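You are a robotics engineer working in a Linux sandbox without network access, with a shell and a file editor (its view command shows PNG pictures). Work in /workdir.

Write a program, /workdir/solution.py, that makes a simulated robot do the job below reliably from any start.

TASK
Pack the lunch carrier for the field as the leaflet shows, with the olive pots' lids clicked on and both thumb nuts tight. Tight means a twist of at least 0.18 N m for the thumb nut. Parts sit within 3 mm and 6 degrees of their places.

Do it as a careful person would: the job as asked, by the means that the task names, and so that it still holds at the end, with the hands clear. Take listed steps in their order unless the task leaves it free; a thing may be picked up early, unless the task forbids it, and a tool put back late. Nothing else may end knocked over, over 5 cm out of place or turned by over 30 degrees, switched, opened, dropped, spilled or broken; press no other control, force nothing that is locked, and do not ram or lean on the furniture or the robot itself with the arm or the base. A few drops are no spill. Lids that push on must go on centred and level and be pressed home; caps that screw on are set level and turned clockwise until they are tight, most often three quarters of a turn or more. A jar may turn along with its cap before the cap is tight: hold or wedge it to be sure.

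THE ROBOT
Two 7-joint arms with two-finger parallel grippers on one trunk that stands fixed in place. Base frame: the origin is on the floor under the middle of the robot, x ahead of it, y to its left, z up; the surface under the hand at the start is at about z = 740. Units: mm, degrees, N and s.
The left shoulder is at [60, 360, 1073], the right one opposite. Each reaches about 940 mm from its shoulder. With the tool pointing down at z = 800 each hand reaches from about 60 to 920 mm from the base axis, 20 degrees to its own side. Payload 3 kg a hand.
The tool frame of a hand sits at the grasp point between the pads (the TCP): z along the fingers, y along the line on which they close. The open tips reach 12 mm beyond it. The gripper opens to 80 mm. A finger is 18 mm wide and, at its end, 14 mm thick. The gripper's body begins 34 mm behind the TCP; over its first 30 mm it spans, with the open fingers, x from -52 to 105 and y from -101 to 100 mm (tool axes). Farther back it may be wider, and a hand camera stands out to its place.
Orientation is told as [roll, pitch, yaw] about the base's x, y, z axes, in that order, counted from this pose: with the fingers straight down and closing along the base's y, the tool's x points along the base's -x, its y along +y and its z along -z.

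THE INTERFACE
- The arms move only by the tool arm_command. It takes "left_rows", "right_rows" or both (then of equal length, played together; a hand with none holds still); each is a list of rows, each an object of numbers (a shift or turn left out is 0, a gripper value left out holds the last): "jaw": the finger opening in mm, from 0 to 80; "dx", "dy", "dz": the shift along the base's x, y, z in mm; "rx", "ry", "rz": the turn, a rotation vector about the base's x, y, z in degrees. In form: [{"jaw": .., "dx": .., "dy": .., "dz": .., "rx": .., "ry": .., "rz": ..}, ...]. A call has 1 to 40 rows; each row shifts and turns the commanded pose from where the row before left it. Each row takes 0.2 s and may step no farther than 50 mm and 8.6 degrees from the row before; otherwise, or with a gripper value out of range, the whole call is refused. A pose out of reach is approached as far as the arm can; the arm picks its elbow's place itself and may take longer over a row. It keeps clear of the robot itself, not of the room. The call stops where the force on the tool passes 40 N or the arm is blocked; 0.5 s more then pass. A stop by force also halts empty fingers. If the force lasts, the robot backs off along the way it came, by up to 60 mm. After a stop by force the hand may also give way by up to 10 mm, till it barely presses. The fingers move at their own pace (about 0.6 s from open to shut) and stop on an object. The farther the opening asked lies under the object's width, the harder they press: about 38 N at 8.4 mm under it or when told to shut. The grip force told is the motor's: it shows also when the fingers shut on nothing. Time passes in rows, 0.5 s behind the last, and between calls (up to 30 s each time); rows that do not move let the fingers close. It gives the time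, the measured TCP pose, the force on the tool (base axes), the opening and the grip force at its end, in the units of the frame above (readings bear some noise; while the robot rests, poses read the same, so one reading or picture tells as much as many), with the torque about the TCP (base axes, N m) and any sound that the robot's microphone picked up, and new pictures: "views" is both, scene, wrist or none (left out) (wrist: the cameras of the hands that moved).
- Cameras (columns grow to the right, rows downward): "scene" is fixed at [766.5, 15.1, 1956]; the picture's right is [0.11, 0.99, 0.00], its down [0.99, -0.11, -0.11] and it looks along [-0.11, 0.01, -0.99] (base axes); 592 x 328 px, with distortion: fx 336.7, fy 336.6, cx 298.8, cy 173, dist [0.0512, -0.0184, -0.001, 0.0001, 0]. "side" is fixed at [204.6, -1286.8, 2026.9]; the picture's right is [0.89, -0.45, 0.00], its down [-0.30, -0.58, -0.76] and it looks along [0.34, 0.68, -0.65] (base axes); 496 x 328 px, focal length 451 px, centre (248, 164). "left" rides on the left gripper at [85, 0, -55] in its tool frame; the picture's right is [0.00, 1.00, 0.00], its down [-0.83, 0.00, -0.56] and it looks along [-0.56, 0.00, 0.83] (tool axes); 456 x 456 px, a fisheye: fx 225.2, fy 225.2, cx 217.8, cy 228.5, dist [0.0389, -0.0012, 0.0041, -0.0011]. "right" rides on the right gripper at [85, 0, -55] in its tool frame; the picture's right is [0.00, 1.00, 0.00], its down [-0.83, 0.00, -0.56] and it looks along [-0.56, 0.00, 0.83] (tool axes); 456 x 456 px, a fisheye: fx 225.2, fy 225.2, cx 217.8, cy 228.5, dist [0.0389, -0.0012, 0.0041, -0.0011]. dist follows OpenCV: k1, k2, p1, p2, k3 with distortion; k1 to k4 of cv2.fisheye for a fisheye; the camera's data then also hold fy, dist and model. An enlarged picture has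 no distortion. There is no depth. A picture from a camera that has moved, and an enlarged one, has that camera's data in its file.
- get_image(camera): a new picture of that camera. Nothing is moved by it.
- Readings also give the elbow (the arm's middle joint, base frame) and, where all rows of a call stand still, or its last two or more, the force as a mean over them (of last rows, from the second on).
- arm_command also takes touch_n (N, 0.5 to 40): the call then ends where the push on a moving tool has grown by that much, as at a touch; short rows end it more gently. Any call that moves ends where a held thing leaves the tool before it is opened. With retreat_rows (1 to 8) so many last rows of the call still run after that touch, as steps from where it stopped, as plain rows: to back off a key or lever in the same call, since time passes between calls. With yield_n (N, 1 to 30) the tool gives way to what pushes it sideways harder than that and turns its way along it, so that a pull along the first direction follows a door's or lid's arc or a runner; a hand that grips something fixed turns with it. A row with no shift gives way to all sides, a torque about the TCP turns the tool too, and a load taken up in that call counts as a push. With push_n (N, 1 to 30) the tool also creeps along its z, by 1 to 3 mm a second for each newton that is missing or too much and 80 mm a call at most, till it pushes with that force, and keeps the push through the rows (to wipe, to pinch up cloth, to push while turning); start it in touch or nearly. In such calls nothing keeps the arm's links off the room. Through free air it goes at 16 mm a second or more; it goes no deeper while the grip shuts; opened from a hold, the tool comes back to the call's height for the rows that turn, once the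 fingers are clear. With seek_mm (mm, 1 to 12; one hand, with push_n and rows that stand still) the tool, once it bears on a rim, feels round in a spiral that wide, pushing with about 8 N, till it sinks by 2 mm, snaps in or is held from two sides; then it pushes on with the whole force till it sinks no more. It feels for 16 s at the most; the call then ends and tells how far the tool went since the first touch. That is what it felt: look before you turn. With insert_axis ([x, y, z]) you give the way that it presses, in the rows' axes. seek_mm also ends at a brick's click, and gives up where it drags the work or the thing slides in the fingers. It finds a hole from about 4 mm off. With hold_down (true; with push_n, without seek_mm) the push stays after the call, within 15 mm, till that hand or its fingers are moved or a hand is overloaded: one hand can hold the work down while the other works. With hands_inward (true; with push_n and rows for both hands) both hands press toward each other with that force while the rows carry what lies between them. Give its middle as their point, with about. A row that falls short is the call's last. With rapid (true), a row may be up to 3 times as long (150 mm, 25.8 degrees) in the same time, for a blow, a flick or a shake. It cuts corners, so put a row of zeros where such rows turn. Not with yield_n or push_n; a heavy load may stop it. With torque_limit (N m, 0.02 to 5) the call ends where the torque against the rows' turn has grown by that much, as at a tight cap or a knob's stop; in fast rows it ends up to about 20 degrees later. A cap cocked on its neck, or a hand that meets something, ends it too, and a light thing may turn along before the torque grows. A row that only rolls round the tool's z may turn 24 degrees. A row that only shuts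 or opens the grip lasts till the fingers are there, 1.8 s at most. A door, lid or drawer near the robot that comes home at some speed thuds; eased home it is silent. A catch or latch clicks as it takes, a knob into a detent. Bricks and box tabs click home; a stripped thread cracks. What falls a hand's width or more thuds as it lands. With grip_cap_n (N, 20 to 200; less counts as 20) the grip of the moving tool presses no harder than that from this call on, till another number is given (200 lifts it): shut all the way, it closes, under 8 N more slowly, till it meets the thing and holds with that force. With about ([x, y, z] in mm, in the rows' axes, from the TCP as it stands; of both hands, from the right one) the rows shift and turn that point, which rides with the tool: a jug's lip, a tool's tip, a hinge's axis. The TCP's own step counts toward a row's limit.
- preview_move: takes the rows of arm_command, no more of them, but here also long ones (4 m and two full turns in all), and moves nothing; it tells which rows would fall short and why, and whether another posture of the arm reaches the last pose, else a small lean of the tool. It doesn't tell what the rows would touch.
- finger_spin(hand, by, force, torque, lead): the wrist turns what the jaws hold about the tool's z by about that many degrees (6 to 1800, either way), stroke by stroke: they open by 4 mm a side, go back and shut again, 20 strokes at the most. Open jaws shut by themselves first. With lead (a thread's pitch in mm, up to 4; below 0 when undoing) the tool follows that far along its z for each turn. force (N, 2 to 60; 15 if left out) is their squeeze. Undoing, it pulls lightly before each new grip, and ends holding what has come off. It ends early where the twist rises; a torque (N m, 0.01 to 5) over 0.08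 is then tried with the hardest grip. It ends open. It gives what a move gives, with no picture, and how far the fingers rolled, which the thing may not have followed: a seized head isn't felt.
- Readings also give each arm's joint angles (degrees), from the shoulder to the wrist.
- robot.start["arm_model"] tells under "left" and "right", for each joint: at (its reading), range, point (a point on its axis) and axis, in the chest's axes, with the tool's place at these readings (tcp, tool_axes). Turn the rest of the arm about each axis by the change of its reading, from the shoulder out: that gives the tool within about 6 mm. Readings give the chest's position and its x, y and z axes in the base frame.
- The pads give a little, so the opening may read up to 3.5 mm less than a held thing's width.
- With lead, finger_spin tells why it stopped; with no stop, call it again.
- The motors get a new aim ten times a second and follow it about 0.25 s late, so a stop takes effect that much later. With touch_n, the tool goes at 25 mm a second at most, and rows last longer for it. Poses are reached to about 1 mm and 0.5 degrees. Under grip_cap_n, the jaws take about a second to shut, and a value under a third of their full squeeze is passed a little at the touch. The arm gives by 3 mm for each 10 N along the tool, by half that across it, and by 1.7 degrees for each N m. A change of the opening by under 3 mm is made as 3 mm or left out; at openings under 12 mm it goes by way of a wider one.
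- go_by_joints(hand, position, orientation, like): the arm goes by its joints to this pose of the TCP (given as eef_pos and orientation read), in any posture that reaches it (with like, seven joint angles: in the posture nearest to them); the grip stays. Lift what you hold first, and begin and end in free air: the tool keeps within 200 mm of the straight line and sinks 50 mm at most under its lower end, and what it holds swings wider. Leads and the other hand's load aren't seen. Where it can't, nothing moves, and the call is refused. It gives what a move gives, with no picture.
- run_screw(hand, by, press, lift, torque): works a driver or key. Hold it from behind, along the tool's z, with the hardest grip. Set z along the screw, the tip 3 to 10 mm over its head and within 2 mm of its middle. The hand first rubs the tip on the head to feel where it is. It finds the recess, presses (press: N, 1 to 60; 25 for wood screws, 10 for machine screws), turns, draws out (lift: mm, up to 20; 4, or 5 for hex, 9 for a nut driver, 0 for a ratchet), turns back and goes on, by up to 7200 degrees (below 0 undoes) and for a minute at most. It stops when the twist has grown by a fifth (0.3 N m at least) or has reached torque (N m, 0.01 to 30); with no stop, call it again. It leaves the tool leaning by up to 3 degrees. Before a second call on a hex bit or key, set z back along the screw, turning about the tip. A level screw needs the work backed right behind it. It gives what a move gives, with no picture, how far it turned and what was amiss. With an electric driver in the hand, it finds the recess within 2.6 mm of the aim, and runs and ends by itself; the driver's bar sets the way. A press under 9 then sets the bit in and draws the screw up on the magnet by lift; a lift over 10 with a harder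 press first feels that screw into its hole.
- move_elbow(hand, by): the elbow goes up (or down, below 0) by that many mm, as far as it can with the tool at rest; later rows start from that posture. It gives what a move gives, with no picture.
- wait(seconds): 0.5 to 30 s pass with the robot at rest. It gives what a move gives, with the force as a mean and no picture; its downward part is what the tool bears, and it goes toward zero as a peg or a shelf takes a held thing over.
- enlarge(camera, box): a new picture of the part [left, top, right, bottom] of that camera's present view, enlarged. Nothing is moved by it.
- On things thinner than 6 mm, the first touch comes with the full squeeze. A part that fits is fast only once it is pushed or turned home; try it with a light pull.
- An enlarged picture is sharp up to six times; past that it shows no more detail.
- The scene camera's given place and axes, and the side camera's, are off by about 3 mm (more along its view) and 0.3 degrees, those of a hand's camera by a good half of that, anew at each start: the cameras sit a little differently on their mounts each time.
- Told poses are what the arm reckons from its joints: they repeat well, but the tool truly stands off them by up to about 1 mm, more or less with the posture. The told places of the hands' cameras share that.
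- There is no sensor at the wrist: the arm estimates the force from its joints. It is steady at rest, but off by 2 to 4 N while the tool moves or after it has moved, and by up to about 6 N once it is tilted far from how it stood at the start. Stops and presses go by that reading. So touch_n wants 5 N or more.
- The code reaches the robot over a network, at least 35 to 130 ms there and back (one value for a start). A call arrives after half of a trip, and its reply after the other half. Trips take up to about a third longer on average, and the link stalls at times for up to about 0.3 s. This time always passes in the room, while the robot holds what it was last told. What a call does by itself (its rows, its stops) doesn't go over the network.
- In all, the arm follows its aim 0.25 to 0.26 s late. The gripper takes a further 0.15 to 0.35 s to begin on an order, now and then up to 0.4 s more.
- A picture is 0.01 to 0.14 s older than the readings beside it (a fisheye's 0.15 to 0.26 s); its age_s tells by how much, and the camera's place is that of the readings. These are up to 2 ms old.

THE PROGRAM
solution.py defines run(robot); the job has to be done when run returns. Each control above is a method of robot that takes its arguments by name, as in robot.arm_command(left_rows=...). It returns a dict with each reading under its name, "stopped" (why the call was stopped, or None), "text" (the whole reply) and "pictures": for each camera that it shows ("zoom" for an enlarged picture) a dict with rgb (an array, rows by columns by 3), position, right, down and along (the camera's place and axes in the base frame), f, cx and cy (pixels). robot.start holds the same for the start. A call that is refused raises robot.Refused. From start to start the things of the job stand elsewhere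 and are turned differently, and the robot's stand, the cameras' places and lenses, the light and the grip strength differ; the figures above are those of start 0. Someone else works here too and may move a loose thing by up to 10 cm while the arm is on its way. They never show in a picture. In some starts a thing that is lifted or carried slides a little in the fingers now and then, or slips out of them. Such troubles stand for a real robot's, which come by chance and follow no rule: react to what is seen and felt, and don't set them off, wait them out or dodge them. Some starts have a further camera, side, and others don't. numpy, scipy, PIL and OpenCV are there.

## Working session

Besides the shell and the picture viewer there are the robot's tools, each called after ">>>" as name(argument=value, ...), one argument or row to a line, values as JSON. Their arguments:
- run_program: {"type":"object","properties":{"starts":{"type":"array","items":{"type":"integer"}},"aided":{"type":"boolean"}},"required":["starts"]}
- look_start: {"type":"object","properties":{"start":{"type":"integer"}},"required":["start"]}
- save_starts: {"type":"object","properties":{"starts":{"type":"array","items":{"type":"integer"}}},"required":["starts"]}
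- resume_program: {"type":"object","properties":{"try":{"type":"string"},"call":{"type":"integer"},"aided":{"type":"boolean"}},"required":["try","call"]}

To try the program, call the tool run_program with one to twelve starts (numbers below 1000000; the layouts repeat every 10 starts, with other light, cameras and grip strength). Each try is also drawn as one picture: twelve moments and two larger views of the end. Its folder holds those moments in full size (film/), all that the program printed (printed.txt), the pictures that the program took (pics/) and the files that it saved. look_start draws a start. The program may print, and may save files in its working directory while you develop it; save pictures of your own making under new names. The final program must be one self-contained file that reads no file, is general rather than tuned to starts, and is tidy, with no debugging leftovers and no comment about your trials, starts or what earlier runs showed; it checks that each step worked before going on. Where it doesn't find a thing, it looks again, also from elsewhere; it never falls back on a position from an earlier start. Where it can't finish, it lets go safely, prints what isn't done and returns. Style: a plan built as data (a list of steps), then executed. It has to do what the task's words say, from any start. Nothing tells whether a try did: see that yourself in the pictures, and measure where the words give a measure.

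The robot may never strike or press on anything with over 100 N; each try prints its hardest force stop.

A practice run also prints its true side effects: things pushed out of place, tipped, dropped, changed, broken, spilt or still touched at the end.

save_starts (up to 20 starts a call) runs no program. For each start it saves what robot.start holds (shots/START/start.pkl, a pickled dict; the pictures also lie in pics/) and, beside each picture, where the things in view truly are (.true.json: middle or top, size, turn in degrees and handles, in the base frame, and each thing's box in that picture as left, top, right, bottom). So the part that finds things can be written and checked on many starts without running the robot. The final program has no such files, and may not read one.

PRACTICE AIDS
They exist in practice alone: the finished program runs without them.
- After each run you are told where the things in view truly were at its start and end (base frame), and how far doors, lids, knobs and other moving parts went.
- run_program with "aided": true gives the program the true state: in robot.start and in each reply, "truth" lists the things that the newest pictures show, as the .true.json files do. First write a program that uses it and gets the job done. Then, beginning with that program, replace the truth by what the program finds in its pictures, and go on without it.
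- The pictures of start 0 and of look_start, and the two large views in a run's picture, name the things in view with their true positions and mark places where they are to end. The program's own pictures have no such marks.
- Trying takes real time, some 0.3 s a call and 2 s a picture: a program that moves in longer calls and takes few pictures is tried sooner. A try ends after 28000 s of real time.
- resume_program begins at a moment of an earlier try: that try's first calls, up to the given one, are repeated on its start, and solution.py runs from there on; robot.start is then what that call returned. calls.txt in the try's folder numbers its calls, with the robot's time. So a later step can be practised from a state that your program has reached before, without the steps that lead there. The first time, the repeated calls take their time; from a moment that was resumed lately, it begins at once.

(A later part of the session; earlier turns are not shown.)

>>> run_program(
  starts=[21,22,23,24,25,26,27,28,29,30],
  aided=true,
)

```text
start 21: the program ran to its end; ended at 1637 s after 864 calls; force stops 0; side effects: none; picture: runs/024_start21/film.png
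truly, at the start (base frame, mm): carrier frame middle [792.0, 19.0, 835.0], turned -90.0 degrees; red lunch tin middle [891.0, 228.0, 767.0], turned -90.0 degrees; stuffed pepper middle [709.0, 301.0, 759.0], turned -55.0 degrees; stuffed pepper middle [635.0, 285.0, 759.0], turned -104.0 degrees; stuffed pepper middle [582.0, 211.0, 759.0], turned -40.0 degrees; stuffed pepper middle [634.0, 97.0, 759.0], turned -32.0 degrees; blue lunch tin middle [819.0, -190.0, 767.0], turned -90.0 degrees; olive pot middle [635.0, -177.0, 754.0], turned -87.0 degrees; olive pot middle [704.0, -181.0, 754.0], turned -94.0 degrees; cream lunch tin middle [806.0, 446.0, 767.0], turned 20.0 degrees; sesame bread ring middle [646.0, -71.0, 752.0], turned -86.0 degrees; carrier lid middle [854.0, -396.0, 751.0], turned -79.0 degrees; carrier handle middle [700.0, 140.0, 761.0], turned -90.0 degrees; olive pot lid middle [611.0, -271.0, 745.0], turned -55.0 degrees; olive pot lid middle [703.0, -259.0, 745.0], turned -94.0 degrees; thumb nut middle [607.0, -344.0, 746.0], turned -110.0 degrees
truly, at the end (base frame, mm): carrier frame middle [789.0, 40.0, 835.0], turned -69.0 degrees; red lunch tin middle [789.0, 40.0, 772.0], turned -69.0 degrees; stuffed pepper middle [773.0, 6.0, 771.0], turned -64.0 degrees; stuffed pepper middle [755.0, 54.0, 771.0], turned -108.0 degrees; stuffed pepper middle [804.0, 74.0, 771.0], turned -34.0 degrees; stuffed pepper middle [823.0, 25.0, 771.0], turned -16.0 degrees; blue lunch tin middle [789.0, 40.0, 822.0], turned -69.0 degrees; olive pot middle [800.0, 12.0, 816.0], turned -61.0 degrees; olive pot middle [779.0, 69.0, 816.0], turned -13.0 degrees; cream lunch tin middle [790.0, 41.0, 872.0], turned -69.0 degrees; sesame bread ring middle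 [790.0, 40.0, 864.0], turned -71.0 degrees; carrier lid middle [791.0, 41.0, 906.0], turned -23.0 degrees; carrier handle middle [789.0, 41.0, 938.0], turned -70.0 degrees; olive pot lid middle [800.0, 12.0, 828.0], turned -25.0 degrees; olive pot lid middle [779.0, 69.0, 828.0], turned -58.0 degrees; thumb nut middle [761.0, 114.0, 933.0], turned 153.0 degrees
put red tin: the red tin has been moved
tighten left nut: the nut isn't tight
tighten left nut: the carrier is not to be found
tighten left nut: the carrier is not to be found
tighten left nut: the carrier is not to be found
tighten left nut: the carrier is not to be found
tighten left nut: the carrier is not to be found
gave up on: tighten left nut
Not done: tighten left nut
calls 864 real 3282 clock 1636.9

start 22: the program ran to its end; ended at 1808 s after 884 calls; force stops 0; side effects: none; picture: runs/024_start22/film.png
truly, at the start (base frame, mm): carrier frame middle [810.0, 20.0, 835.0], turned -90.0 degrees; red lunch tin middle [852.0, 233.0, 767.0], turned -81.0 degrees; stuffed pepper middle [609.0, 353.0, 759.0], turned -105.0 degrees; stuffed pepper middle [620.0, 273.0, 759.0], turned -85.0 degrees; stuffed pepper middle [611.0, 205.0, 759.0], turned -53.0 degrees; stuffed pepper middle [591.0, 97.0, 759.0], turned -62.0 degrees; blue lunch tin middle [821.0, -187.0, 767.0], turned -95.0 degrees; olive pot middle [598.0, -140.0, 754.0], turned -92.0 degrees; olive pot middle [667.0, -187.0, 754.0], turned -102.0 degrees; cream lunch tin middle [800.0, 452.0, 767.0], turned 24.0 degrees; sesame bread ring middle [618.0, -17.0, 752.0], turned -77.0 degrees; carrier lid middle [832.0, -388.0, 751.0], turned -102.0 degrees; carrier handle middle [710.0, 165.0, 761.0], turned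 -95.0 degrees; olive pot lid middle [585.0, -273.0, 745.0], turned -94.0 degrees; olive pot lid middle [667.0, -280.0, 745.0], turned -76.0 degrees; thumb nut middle [614.0, -369.0, 746.0], turned -107.0 degrees
truly, at the end (base frame, mm): carrier frame middle [784.0, 1.0, 835.0], turned -95.0 degrees; red lunch tin middle [784.0, 1.0, 772.0], turned -95.0 degrees; stuffed pepper middle [761.0, 29.0, 771.0], turned -134.0 degrees; stuffed pepper middle [758.0, -23.0, 771.0], turned -114.0 degrees; stuffed pepper middle [813.0, 24.0, 771.0], turned -67.0 degrees; stuffed pepper middle [809.0, -26.0, 771.0], turned -71.0 degrees; blue lunch tin middle [785.0, 1.0, 822.0], turned -94.0 degrees; olive pot middle [783.0, -30.0, 816.0], turned -98.0 degrees; olive pot middle [786.0, 32.0, 816.0], turned -94.0 degrees; cream lunch tin middle [785.0, 1.0, 872.0], turned -95.0 degrees; sesame bread ring middle [785.0, 1.0, 864.0], turned -72.0 degrees; carrier lid middle [786.0, 1.0, 906.0], turned -67.0 degrees; carrier handle middle [784.0, 2.0, 938.0], turned -95.0 degrees; olive pot lid middle [783.0, -30.0, 828.0], turned -83.0 degrees; olive pot lid middle [786.0, 32.0, 828.0], turned -34.0 degrees; thumb nut middle [791.0, 80.0, 932.0], turned 4.0 degrees
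put red tin: the red tin has been moved
tighten left nut: the nut isn't tight
tighten left nut: the carrier is not to be found
tighten left nut: the carrier is not to be found
tighten left nut: the carrier is not to be found
tighten left nut: the carrier is not to be found
tighten left nut: the carrier is not to be found
gave up on: tighten left nut
Not done: tighten left nut
calls 884 real 4399 clock 1807.8

start 23: the program ran to its end; ended at 2085 s after 899 calls; force stops 0; side effects: none; picture: runs/024_start23/film.png
truly, at the start (base frame, mm): carrier frame middle [810.0, 20.0, 835.0], turned -90.0 degrees; red lunch tin middle [816.0, 222.0, 767.0], turned -88.0 degrees; stuffed pepper middle [666.0, 391.0, 759.0], turned -69.0 degrees; stuffed pepper middle [604.0, 282.0, 759.0], turned -31.0 degrees; stuffed pepper middle [696.0, 285.0, 759.0], turned -55.0 degrees; stuffed pepper middle [610.0, 135.0, 759.0], turned -61.0 degrees; blue lunch tin middle [819.0, -182.0, 767.0], turned -88.0 degrees; olive pot middle [620.0, -208.0, 754.0], turned -96.0 degrees; olive pot middle [697.0, -189.0, 754.0], turned -96.0 degrees; cream lunch tin middle [815.0, 455.0, 767.0], turned 8.0 degrees; sesame bread ring middle [658.0, -61.0, 752.0], turned -60.0 degrees; carrier lid middle [838.0, -392.0, 751.0], turned -87.0 degrees; carrier handle middle [683.0, 135.0, 761.0], turned -95.0 degrees; olive pot lid middle [603.0, -310.0, 745.0], turned -98.0 degrees; olive pot lid middle [684.0, -292.0, 745.0], turned -83.0 degrees; thumb nut middle [637.0, -426.0, 746.0], turned -122.0 degrees
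truly, at the end (base frame, mm): carrier frame middle [788.0, -14.0, 835.0], turned -129.0 degrees; red lunch tin middle [787.0, -14.0, 772.0], turned -129.0 degrees; stuffed pepper middle [783.0, 23.0, 771.0], turned -138.0 degrees; stuffed pepper middle [750.0, -18.0, 771.0], turned -95.0 degrees; stuffed pepper middle [824.0, -10.0, 771.0], turned -114.0 degrees; stuffed pepper middle [791.0, -50.0, 771.0], turned -121.0 degrees; blue lunch tin middle [787.0, -15.0, 822.0], turned -129.0 degrees; olive pot middle [766.0, -39.0, 816.0], turned -131.0 degrees; olive pot middle [807.0, 10.0, 816.0], turned -125.0 degrees; cream lunch tin middle [788.0, -14.0, 872.0], turned -130.0 degrees; sesame bread ring middle [789.0, -15.0, 864.0], turned -86.0 degrees; carrier lid middle [789.0, -14.0, 906.0], turned -86.0 degrees; carrier handle middle [789.0, -14.0, 938.0], turned -129.0 degrees; olive pot lid middle [766.0, -39.0, 828.0], turned -123.0 degrees; olive pot lid middle [807.0, 10.0, 828.0], turned -92.0 degrees; thumb nut middle [838.0, 47.0, 932.0], turned -4.0 degrees
 pepper has been moved
tighten right nut: the nut isn't tight
tighten left nut: the nut isn't tight
tighten left nut: there is no room to handle the thumb nut
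tighten left nut: there is no room to handle the thumb nut
tighten left nut: there is no room to handle the thumb nut
tighten left nut: there is no room to handle the thumb nut
tighten left nut: there is no room to handle the thumb nut
gave up on: tighten left nut
Not done: tighten left nut
calls 899 real 4490 clock 2084.6

start 24: the program ran to its end; ended at 1779 s after 949 calls; force stops 0; side effects: none; picture: runs/024_start24/film.png
truly, at the start (base frame, mm): carrier frame middle [811.0, 20.0, 835.0], turned -92.0 degrees; red lunch tin middle [803.0, 230.0, 767.0], turned -89.0 degrees; stuffed pepper middle [644.0, 360.0, 759.0], turned -63.0 degrees; stuffed pepper middle [606.0, 291.0, 759.0], turned -78.0 degrees; stuffed pepper middle [624.0, 222.0, 759.0], turned -23.0 degrees; stuffed pepper middle [606.0, 144.0, 759.0], turned -30.0 degrees; blue lunch tin middle [819.0, -191.0, 767.0], turned -88.0 degrees; olive pot middle [601.0, -173.0, 754.0], turned -62.0 degrees; olive pot middle [700.0, -204.0, 754.0], turned -83.0 degrees; cream lunch tin middle [797.0, 435.0, 767.0], turned -16.0 degrees; sesame bread ring middle [654.0, -45.0, 752.0], turned -117.0 degrees; carrier lid middle [819.0, -373.0, 751.0], turned -88.0 degrees; carrier handle middle [687.0, 176.0, 761.0], turned -93.0 degrees; olive pot lid middle [592.0, -314.0, 745.0], turned -94.0 degrees; olive pot lid middle [703.0, -291.0, 745.0], turned -93.0 degrees; thumb nut middle [715.0, -421.0, 746.0], turned -88.0 degrees
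truly, at the end (base frame, mm): carrier frame middle [787.0, -9.0, 835.0], turned -100.0 degrees; red lunch tin middle [788.0, -8.0, 772.0], turned -100.0 degrees; stuffed pepper middle [766.0, 23.0, 771.0], turned -100.0 degrees; stuffed pepper middle [757.0, -29.0, 771.0], turned -108.0 degrees; stuffed pepper middle [818.0, 13.0, 771.0], turned -42.0 degrees; stuffed pepper middle [809.0, -37.0, 771.0], turned -45.0 degrees; blue lunch tin middle [787.0, -9.0, 822.0], turned -99.0 degrees; olive pot middle [782.0, -39.0, 816.0], turned -62.0 degrees; olive pot middle [792.0, 24.0, 816.0], turned -73.0 degrees; cream lunch tin middle [788.0, -9.0, 872.0], turned -100.0 degrees; sesame bread ring middle [788.0, -9.0, 864.0], turned -110.0 degrees; carrier lid middle [788.0, -9.0, 906.0], turned -52.0 degrees; carrier handle middle [787.0, -8.0, 938.0], turned -100.0 degrees; olive pot lid middle [792.0, 24.0, 828.0], turned -78.0 degrees; thumb nut middle [774.0, -87.0, 928.0], turned -93.0 degrees; thumb nut middle [801.0, 69.0, 933.0], turned 0.0 degrees
t isn't tight
put left nut: the thumb nut has left the fingers
put left nut: the thumb nut has left the fingers
tighten left nut: the nut isn't tight
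tighten left nut: the carrier is not to be found
tighten left nut: the carrier is not to be found
tighten left nut: the carrier is not to be found
tighten left nut: the carrier is not to be found
tighten left nut: the carrier is not to be found
gave up on: tighten left nut
Not done: tighten left nut
calls 949 real 3452 clock 1779.0

start 25: the program ran to its end; ended at 1167 s after 616 calls; force stops 0; side effects: none; picture: runs/024_start25/film.png
truly, at the start (base frame, mm): carrier frame middle [810.0, 20.0, 835.0], turned -90.0 degrees; red lunch tin middle [846.0, 258.0, 767.0], turned -85.0 degrees; stuffed pepper middle [630.0, 368.0, 759.0], turned -96.0 degrees; stuffed pepper middle [600.0, 299.0, 759.0], turned -102.0 degrees; stuffed pepper middle [692.0, 299.0, 759.0], turned -72.0 degrees; stuffed pepper middle [630.0, 137.0, 759.0], turned -48.0 degrees; blue lunch tin middle [848.0, -185.0, 767.0], turned -88.0 degrees; olive pot middle [631.0, -198.0, 754.0], turned -91.0 degrees; olive pot middle [732.0, -204.0, 754.0], turned -107.0 degrees; cream lunch tin middle [789.0, 454.0, 767.0], turned 10.0 degrees; sesame bread ring middle [660.0, -50.0, 752.0], turned -105.0 degrees; carrier lid middle [802.0, -393.0, 751.0], turned -89.0 degrees; carrier handle middle [700.0, 131.0, 761.0], turned -81.0 degrees; olive pot lid middle [599.0, -290.0, 745.0], turned -99.0 degrees; olive pot lid middle [688.0, -298.0, 745.0], turned -89.0 degrees; thumb nut middle [635.0, -412.0, 746.0], turned -109.0 degrees
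truly, at the end (base frame, mm): carrier frame middle [778.0, 5.0, 835.0], turned -89.0 degrees; red lunch tin middle [778.0, 5.0, 772.0], turned -89.0 degrees; stuffed pepper middle [752.0, 30.0, 771.0], turned -125.0 degrees; stuffed pepper middle [753.0, -22.0, 771.0], turned -125.0 degrees; stuffed pepper middle [803.0, 31.0, 771.0], turned -90.0 degrees; stuffed pepper middle [804.0, -20.0, 771.0], turned -57.0 degrees; blue lunch tin middle [778.0, 5.0, 822.0], turned -89.0 degrees; olive pot middle [778.0, -27.0, 816.0], turned -85.0 degrees; olive pot middle [777.0, 35.0, 816.0], turned -90.0 degrees; cream lunch tin middle [779.0, 5.0, 872.0], turned -89.0 degrees; sesame bread ring middle [779.0, 5.0, 864.0], turned -103.0 degrees; carrier lid middle [779.0, 4.0, 906.0], turned -48.0 degrees; carrier handle middle [708.0, 126.0, 761.0], turned -135.0 degrees; olive pot lid middle [778.0, -27.0, 828.0], turned -84.0 degrees; olive pot lid middle [777.0, 35.0, 828.0], turned -62.0 degrees; thumb nut middle [635.0, -412.0, 746.0], turned -109.0 degrees
put handle: there is no room to handle the handle
put handle: there is no room to handle the handle
put handle: there is no room to handle the handle
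put handle: there is no room to handle the handle
put handle: there is no room to handle the handle
put handle: there is no room to handle the handle
gave up on: put handle
Not done: put handle; put right nut; tighten right nut; put left nut; tighten left nut
calls 616 real 2100 clock 1167.0

start 26: the program ran to its end; ended at 1938 s after 885 calls; force stops 0; side effects: none; picture: runs/024_start26/film.png
truly, at the start (base frame, mm): carrier frame middle [810.0, 20.0, 835.0], turned -90.0 degrees; red lunch tin middle [823.0, 232.0, 767.0], turned -88.0 degrees; stuffed pepper middle [689.0, 281.0, 759.0], turned -82.0 degrees; stuffed pepper middle [598.0, 270.0, 759.0], turned -71.0 degrees; stuffed pepper middle [592.0, 199.0, 759.0], turned -43.0 degrees; stuffed pepper middle [601.0, 98.0, 759.0], turned -9.0 degrees; blue lunch tin middle [851.0, -192.0, 767.0], turned -89.0 degrees; olive pot middle [604.0, -209.0, 754.0], turned -86.0 degrees; olive pot middle [700.0, -206.0, 754.0], turned -87.0 degrees; cream lunch tin middle [859.0, 417.0, 767.0], turned 3.0 degrees; sesame bread ring middle [634.0, -65.0, 752.0], turned -72.0 degrees; carrier lid middle [824.0, -415.0, 751.0], turned -99.0 degrees; carrier handle middle [699.0, 127.0, 761.0], turned -78.0 degrees; olive pot lid middle [615.0, -280.0, 745.0], turned -90.0 degrees; olive pot lid middle [704.0, -290.0, 745.0], turned -83.0 degrees; thumb nut middle [696.0, -414.0, 746.0], turned -97.0 degrees
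truly, at the end (base frame, mm): carrier frame middle [829.0, 85.0, 835.0], turned -85.0 degrees; red lunch tin middle [828.0, 86.0, 772.0], turned -85.0 degrees; stuffed pepper middle [805.0, 58.0, 771.0], turned -102.0 degrees; stuffed pepper middle [799.0, 109.0, 771.0], turned -80.0 degrees; stuffed pepper middle [852.0, 115.0, 771.0], turned -48.0 degrees; stuffed pepper middle [857.0, 61.0, 771.0], turned -9.0 degrees; blue lunch tin middle [829.0, 86.0, 822.0], turned -85.0 degrees; olive pot middle [831.0, 56.0, 816.0], turned -76.0 degrees; olive pot middle [826.0, 117.0, 816.0], turned -67.0 degrees; cream lunch tin middle [829.0, 86.0, 872.0], turned -85.0 degrees; sesame bread ring middle [829.0, 85.0, 864.0], turned -67.0 degrees; carrier lid middle [829.0, 85.0, 906.0], turned -53.0 degrees; carrier handle middle [828.0, 86.0, 938.0], turned -85.0 degrees; olive pot lid middle [831.0, 56.0, 828.0], turned -70.0 degrees; olive pot lid middle [826.0, 117.0, 828.0], turned -52.0 degrees; thumb nut middle [822.0, 164.0, 929.0], turned -50.0 degrees
put left nut: the thumb nut has been moved
tighten left nut: the nut isn't tight
tighten left nut: the nut isn't tight
tighten left nut: the carrier is not to be found
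tighten left nut: the carrier is not to be found
tighten left nut: the nut isn't tight
tighten left nut: the nut isn't tight
gave up on: tighten left nut
Not done: tighten left nut
calls 885 real 4037 clock 1938.2

start 27: the program ran to its end; ended at 1719 s after 783 calls; force stops 0; side effects: none; picture: runs/024_start27/film.png
truly, at the start (base frame, mm): carrier frame middle [810.0, 20.0, 835.0], turned -90.0 degrees; red lunch tin middle [826.0, 219.0, 767.0], turned -89.0 degrees; stuffed pepper middle [625.0, 384.0, 759.0], turned -108.0 degrees; stuffed pepper middle [616.0, 295.0, 759.0], turned -65.0 degrees; stuffed pepper middle [632.0, 211.0, 759.0], turned -38.0 degrees; stuffed pepper middle [588.0, 98.0, 759.0], turned -7.0 degrees; blue lunch tin middle [830.0, -180.0, 767.0], turned -90.0 degrees; olive pot middle [626.0, -202.0, 754.0], turned -94.0 degrees; olive pot middle [700.0, -191.0, 754.0], turned -84.0 degrees; cream lunch tin middle [836.0, 402.0, 767.0], turned -6.0 degrees; sesame bread ring middle [617.0, -82.0, 752.0], turned -108.0 degrees; carrier lid middle [819.0, -391.0, 751.0], turned -98.0 degrees; carrier handle middle [700.0, 151.0, 761.0], turned -89.0 degrees; olive pot lid middle [620.0, -291.0, 745.0], turned -92.0 degrees; olive pot lid middle [700.0, -280.0, 745.0], turned -90.0 degrees; thumb nut middle [654.0, -414.0, 746.0], turned -87.0 degrees
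truly, at the end (base frame, mm): carrier frame middle [809.0, 0.0, 835.0], turned -110.0 degrees; red lunch tin middle [808.0, 0.0, 772.0], turned -111.0 degrees; stuffed pepper middle [793.0, 33.0, 771.0], turned -158.0 degrees; stuffed pepper middle [775.0, -16.0, 771.0], turned -110.0 degrees; stuffed pepper middle [842.0, 14.0, 771.0], turned -73.0 degrees; stuffed pepper middle [825.0, -33.0, 771.0], turned -32.0 degrees; blue lunch tin middle [809.0, 0.0, 822.0], turned -111.0 degrees; olive pot middle [798.0, -28.0, 816.0], turned -110.0 degrees; olive pot middle [820.0, 30.0, 816.0], turned -65.0 degrees; cream lunch tin middle [809.0, 0.0, 872.0], turned -111.0 degrees; sesame bread ring middle [809.0, 0.0, 864.0], turned -129.0 degrees; carrier lid middle [809.0, 0.0, 906.0], turned -79.0 degrees; carrier handle middle [809.0, 0.0, 938.0], turned -111.0 degrees; olive pot lid middle [798.0, -28.0, 828.0], turned -110.0 degrees; olive pot lid middle [820.0, 30.0, 828.0], turned -92.0 degrees; thumb nut middle [836.0, 74.0, 932.0], turned -1.0 degrees
put right pot's lid: the pot lid has been moved
tighten left nut: the nut isn't tight
tighten left nut: there is no room to handle the thumb nut
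tighten left nut: there is no room to handle the thumb nut
tighten left nut: there is no room to handle the thumb nut
tighten left nut: there is no room to handle the thumb nut
tighten left nut: there is no room to handle the thumb nut
gave up on: tighten left nut
Not done: tighten left nut
calls 783 real 3944 clock 1718.9

start 28: the program ran to its end; ended at 422 s after 207 calls; force stops 0; side effects: none; picture: runs/024_start28/film.png
truly, at the start (base frame, mm): carrier frame middle [810.0, 20.0, 835.0], turned -90.0 degrees; red lunch tin middle [850.0, 239.0, 767.0], turned -105.0 degrees; stuffed pepper middle [581.0, 349.0, 759.0], turned -68.0 degrees; stuffed pepper middle [685.0, 327.0, 759.0], turned -92.0 degrees; stuffed pepper middle [642.0, 201.0, 759.0], turned -18.0 degrees; stuffed pepper middle [656.0, 118.0, 759.0], turned -3.0 degrees; blue lunch tin middle [815.0, -180.0, 767.0], turned -90.0 degrees; olive pot middle [620.0, -189.0, 754.0], turned -116.0 degrees; olive pot middle [693.0, -177.0, 754.0], turned -92.0 degrees; cream lunch tin middle [854.0, 439.0, 767.0], turned -1.0 degrees; sesame bread ring middle [630.0, -59.0, 752.0], turned -105.0 degrees; carrier lid middle [812.0, -395.0, 751.0], turned -92.0 degrees; carrier handle middle [707.0, 122.0, 761.0], turned -91.0 degrees; olive pot lid middle [584.0, -268.0, 745.0], turned -89.0 degrees; olive pot lid middle [675.0, -272.0, 745.0], turned -81.0 degrees; thumb nut middle [604.0, -370.0, 746.0], turned -114.0 degrees
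truly, at the end (base frame, mm): carrier frame middle [810.0, 20.0, 835.0], turned -90.0 degrees; red lunch tin middle [810.0, 18.0, 889.0], turned -90.0 degrees; stuffed pepper middle [581.0, 349.0, 759.0], turned -68.0 degrees; stuffed pepper middle [685.0, 327.0, 759.0], turned -92.0 degrees; stuffed pepper middle [642.0, 201.0, 759.0], turned -18.0 degrees; stuffed pepper middle [656.0, 118.0, 759.0], turned -3.0 degrees; blue lunch tin middle [815.0, -180.0, 767.0], turned -90.0 degrees; olive pot middle [620.0, -189.0, 754.0], turned -116.0 degrees; olive pot middle [693.0, -177.0, 754.0], turned -92.0 degrees; cream lunch tin middle [854.0, 439.0, 767.0], turned -1.0 degrees; sesame bread ring middle [630.0, -59.0, 752.0], turned -105.0 degrees; carrier lid middle [812.0, -395.0, 751.0], turned -92.0 degrees; carrier handle middle [707.0, 122.0, 761.0], turned -91.0 degrees; olive pot lid middle [584.0, -268.0, 745.0], turned -89.0 degrees; olive pot lid middle [675.0, -272.0, 745.0], turned -81.0 degrees; thumb nut middle [604.0, -370.0, 746.0], turned -114.0 degrees
the red tin has left the fingers
put red tin: no red tin is to be found
put red tin: the right arm doesn't reach [ 800. -120. 1080.]
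put red tin: the right arm doesn't reach [ 800. -120. 1080.]
put red tin: the right arm doesn't reach [ 800. -120. 1080.]
put red tin: the right arm doesn't reach [ 800. -120. 1080.]
gave up on: put red tin
Not done: put red tin; slide red tin; put far right pepper; put far left pepper; put near right pepper; put ne
calls 207 real 556 clock 422.4

start 29: the program ran to its end; ended at 1898 s after 961 calls; force stops 0; side effects: none; picture: runs/024_start29/film.png
truly, at the start (base frame, mm): carrier frame middle [824.0, 20.0, 835.0], turned -91.0 degrees; red lunch tin middle [830.0, 220.0, 767.0], turned -90.0 degrees; stuffed pepper middle [616.0, 360.0, 759.0], turned -78.0 degrees; stuffed pepper middle [586.0, 289.0, 759.0], turned -58.0 degrees; stuffed pepper middle [587.0, 206.0, 759.0], turned -29.0 degrees; stuffed pepper middle [592.0, 106.0, 759.0], turned -55.0 degrees; blue lunch tin middle [823.0, -191.0, 767.0], turned -92.0 degrees; olive pot middle [594.0, -184.0, 754.0], turned -66.0 degrees; olive pot middle [687.0, -193.0, 754.0], turned -96.0 degrees; cream lunch tin middle [847.0, 437.0, 767.0], turned 34.0 degrees; sesame bread ring middle [661.0, -37.0, 752.0], turned -75.0 degrees; carrier lid middle [842.0, -400.0, 751.0], turned -83.0 degrees; carrier handle middle [694.0, 163.0, 761.0], turned -77.0 degrees; olive pot lid middle [600.0, -293.0, 745.0], turned -57.0 degrees; olive pot lid middle [692.0, -267.0, 745.0], turned -93.0 degrees; thumb nut middle [645.0, -375.0, 746.0], turned -105.0 degrees
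truly, at the end (base frame, mm): carrier frame middle [791.0, -17.0, 835.0], turned -100.0 degrees; red lunch tin middle [791.0, -16.0, 772.0], turned -100.0 degrees; stuffed pepper middle [770.0, 14.0, 771.0], turned -117.0 degrees; stuffed pepper middle [762.0, -37.0, 771.0], turned -92.0 degrees; stuffed pepper middle [819.0, 6.0, 771.0], turned -48.0 degrees; stuffed pepper middle [813.0, -44.0, 771.0], turned -70.0 degrees; blue lunch tin middle [791.0, -16.0, 822.0], turned -100.0 degrees; olive pot middle [786.0, -46.0, 816.0], turned -72.0 degrees; olive pot middle [795.0, 14.0, 816.0], turned -89.0 degrees; cream lunch tin middle [792.0, -17.0, 872.0], turned -100.0 degrees; sesame bread ring middle [792.0, -17.0, 864.0], turned -90.0 degrees; carrier lid middle [793.0, -17.0, 906.0], turned -58.0 degrees; carrier handle middle [791.0, -16.0, 938.0], turned -100.0 degrees; olive pot lid middle [786.0, -46.0, 828.0], turned -18.0 degrees; olive pot lid middle [795.0, 14.0, 828.0], turned -82.0 degrees; thumb nut middle [805.0, 61.0, 933.0], turned 134.0 degrees
 isn't tight
put left nut: the thumb nut has left the fingers
tighten left nut: the nut isn't tight
tighten left nut: there is no room to handle the thumb nut
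tighten left nut: there is no room to handle the thumb nut
tighten left nut: there is no room to handle the thumb nut
tighten left nut: there is no room to handle the thumb nut
tighten left nut: there is no room to handle the thumb nut
gave up on: tighten left nut
Not done: tighten left nut
calls 961 real 3738 clock 1898.3

start 30: the program ran to its end; ended at 1638 s after 775 calls; force stops 0; side effects: none; picture: runs/024_start30/film.png
truly, at the start (base frame, mm): carrier frame middle [810.0, 20.0, 835.0], turned -90.0 degrees; red lunch tin middle [911.0, 245.0, 767.0], turned -75.0 degrees; stuffed pepper middle [596.0, 341.0, 759.0], turned -81.0 degrees; stuffed pepper middle [594.0, 273.0, 759.0], turned -66.0 degrees; stuffed pepper middle [615.0, 200.0, 759.0], turned -50.0 degrees; stuffed pepper middle [697.0, 73.0, 759.0], turned -11.0 degrees; blue lunch tin middle [819.0, -183.0, 767.0], turned -94.0 degrees; olive pot middle [623.0, -159.0, 754.0], turned -91.0 degrees; olive pot middle [705.0, -142.0, 754.0], turned -98.0 degrees; cream lunch tin middle [784.0, 453.0, 767.0], turned 1.0 degrees; sesame bread ring middle [639.0, -29.0, 752.0], turned -78.0 degrees; carrier lid middle [821.0, -373.0, 751.0], turned -99.0 degrees; carrier handle middle [741.0, 219.0, 761.0], turned -64.0 degrees; olive pot lid middle [605.0, -294.0, 745.0], turned -93.0 degrees; olive pot lid middle [688.0, -289.0, 745.0], turned -112.0 degrees; thumb nut middle [607.0, -391.0, 746.0], turned -78.0 degrees
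truly, at the end (base frame, mm): carrier frame middle [784.0, -13.0, 835.0], turned -106.0 degrees; red lunch tin middle [783.0, -12.0, 772.0], turned -105.0 degrees; stuffed pepper middle [765.0, 19.0, 771.0], turned -121.0 degrees; stuffed pepper middle [751.0, -31.0, 771.0], turned -101.0 degrees; stuffed pepper middle [816.0, 5.0, 771.0], turned -76.0 degrees; stuffed pepper middle [802.0, -44.0, 771.0], turned -31.0 degrees; blue lunch tin middle [784.0, -13.0, 822.0], turned -105.0 degrees; olive pot middle [775.0, -43.0, 816.0], turned -107.0 degrees; olive pot middle [792.0, 16.0, 816.0], turned -102.0 degrees; cream lunch tin middle [784.0, -13.0, 872.0], turned -105.0 degrees; sesame bread ring middle [784.0, -14.0, 864.0], turned -103.0 degrees; carrier lid middle [785.0, -13.0, 906.0], turned -74.0 degrees; carrier handle middle [783.0, -12.0, 938.0], turned -106.0 degrees; olive pot lid middle [775.0, -43.0, 828.0], turned -94.0 degrees; olive pot lid middle [792.0, 16.0, 828.0], turned -106.0 degrees; thumb nut middle [805.0, 63.0, 933.0], turned 135.0 degrees
tighten right nut: the nut isn't tight
tighten left nut: the nut isn't tight
tighten left nut: there is no room to handle the thumb nut
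tighten left nut: there is no room to handle the thumb nut
tighten left nut: there is no room to handle the thumb nut
tighten left nut: there is no room to handle the thumb nut
tighten left nut: there is no room to handle the thumb nut
gave up on: tighten left nut
Not done: tighten left nut
calls 775 real 3216 clock 1638.2
```

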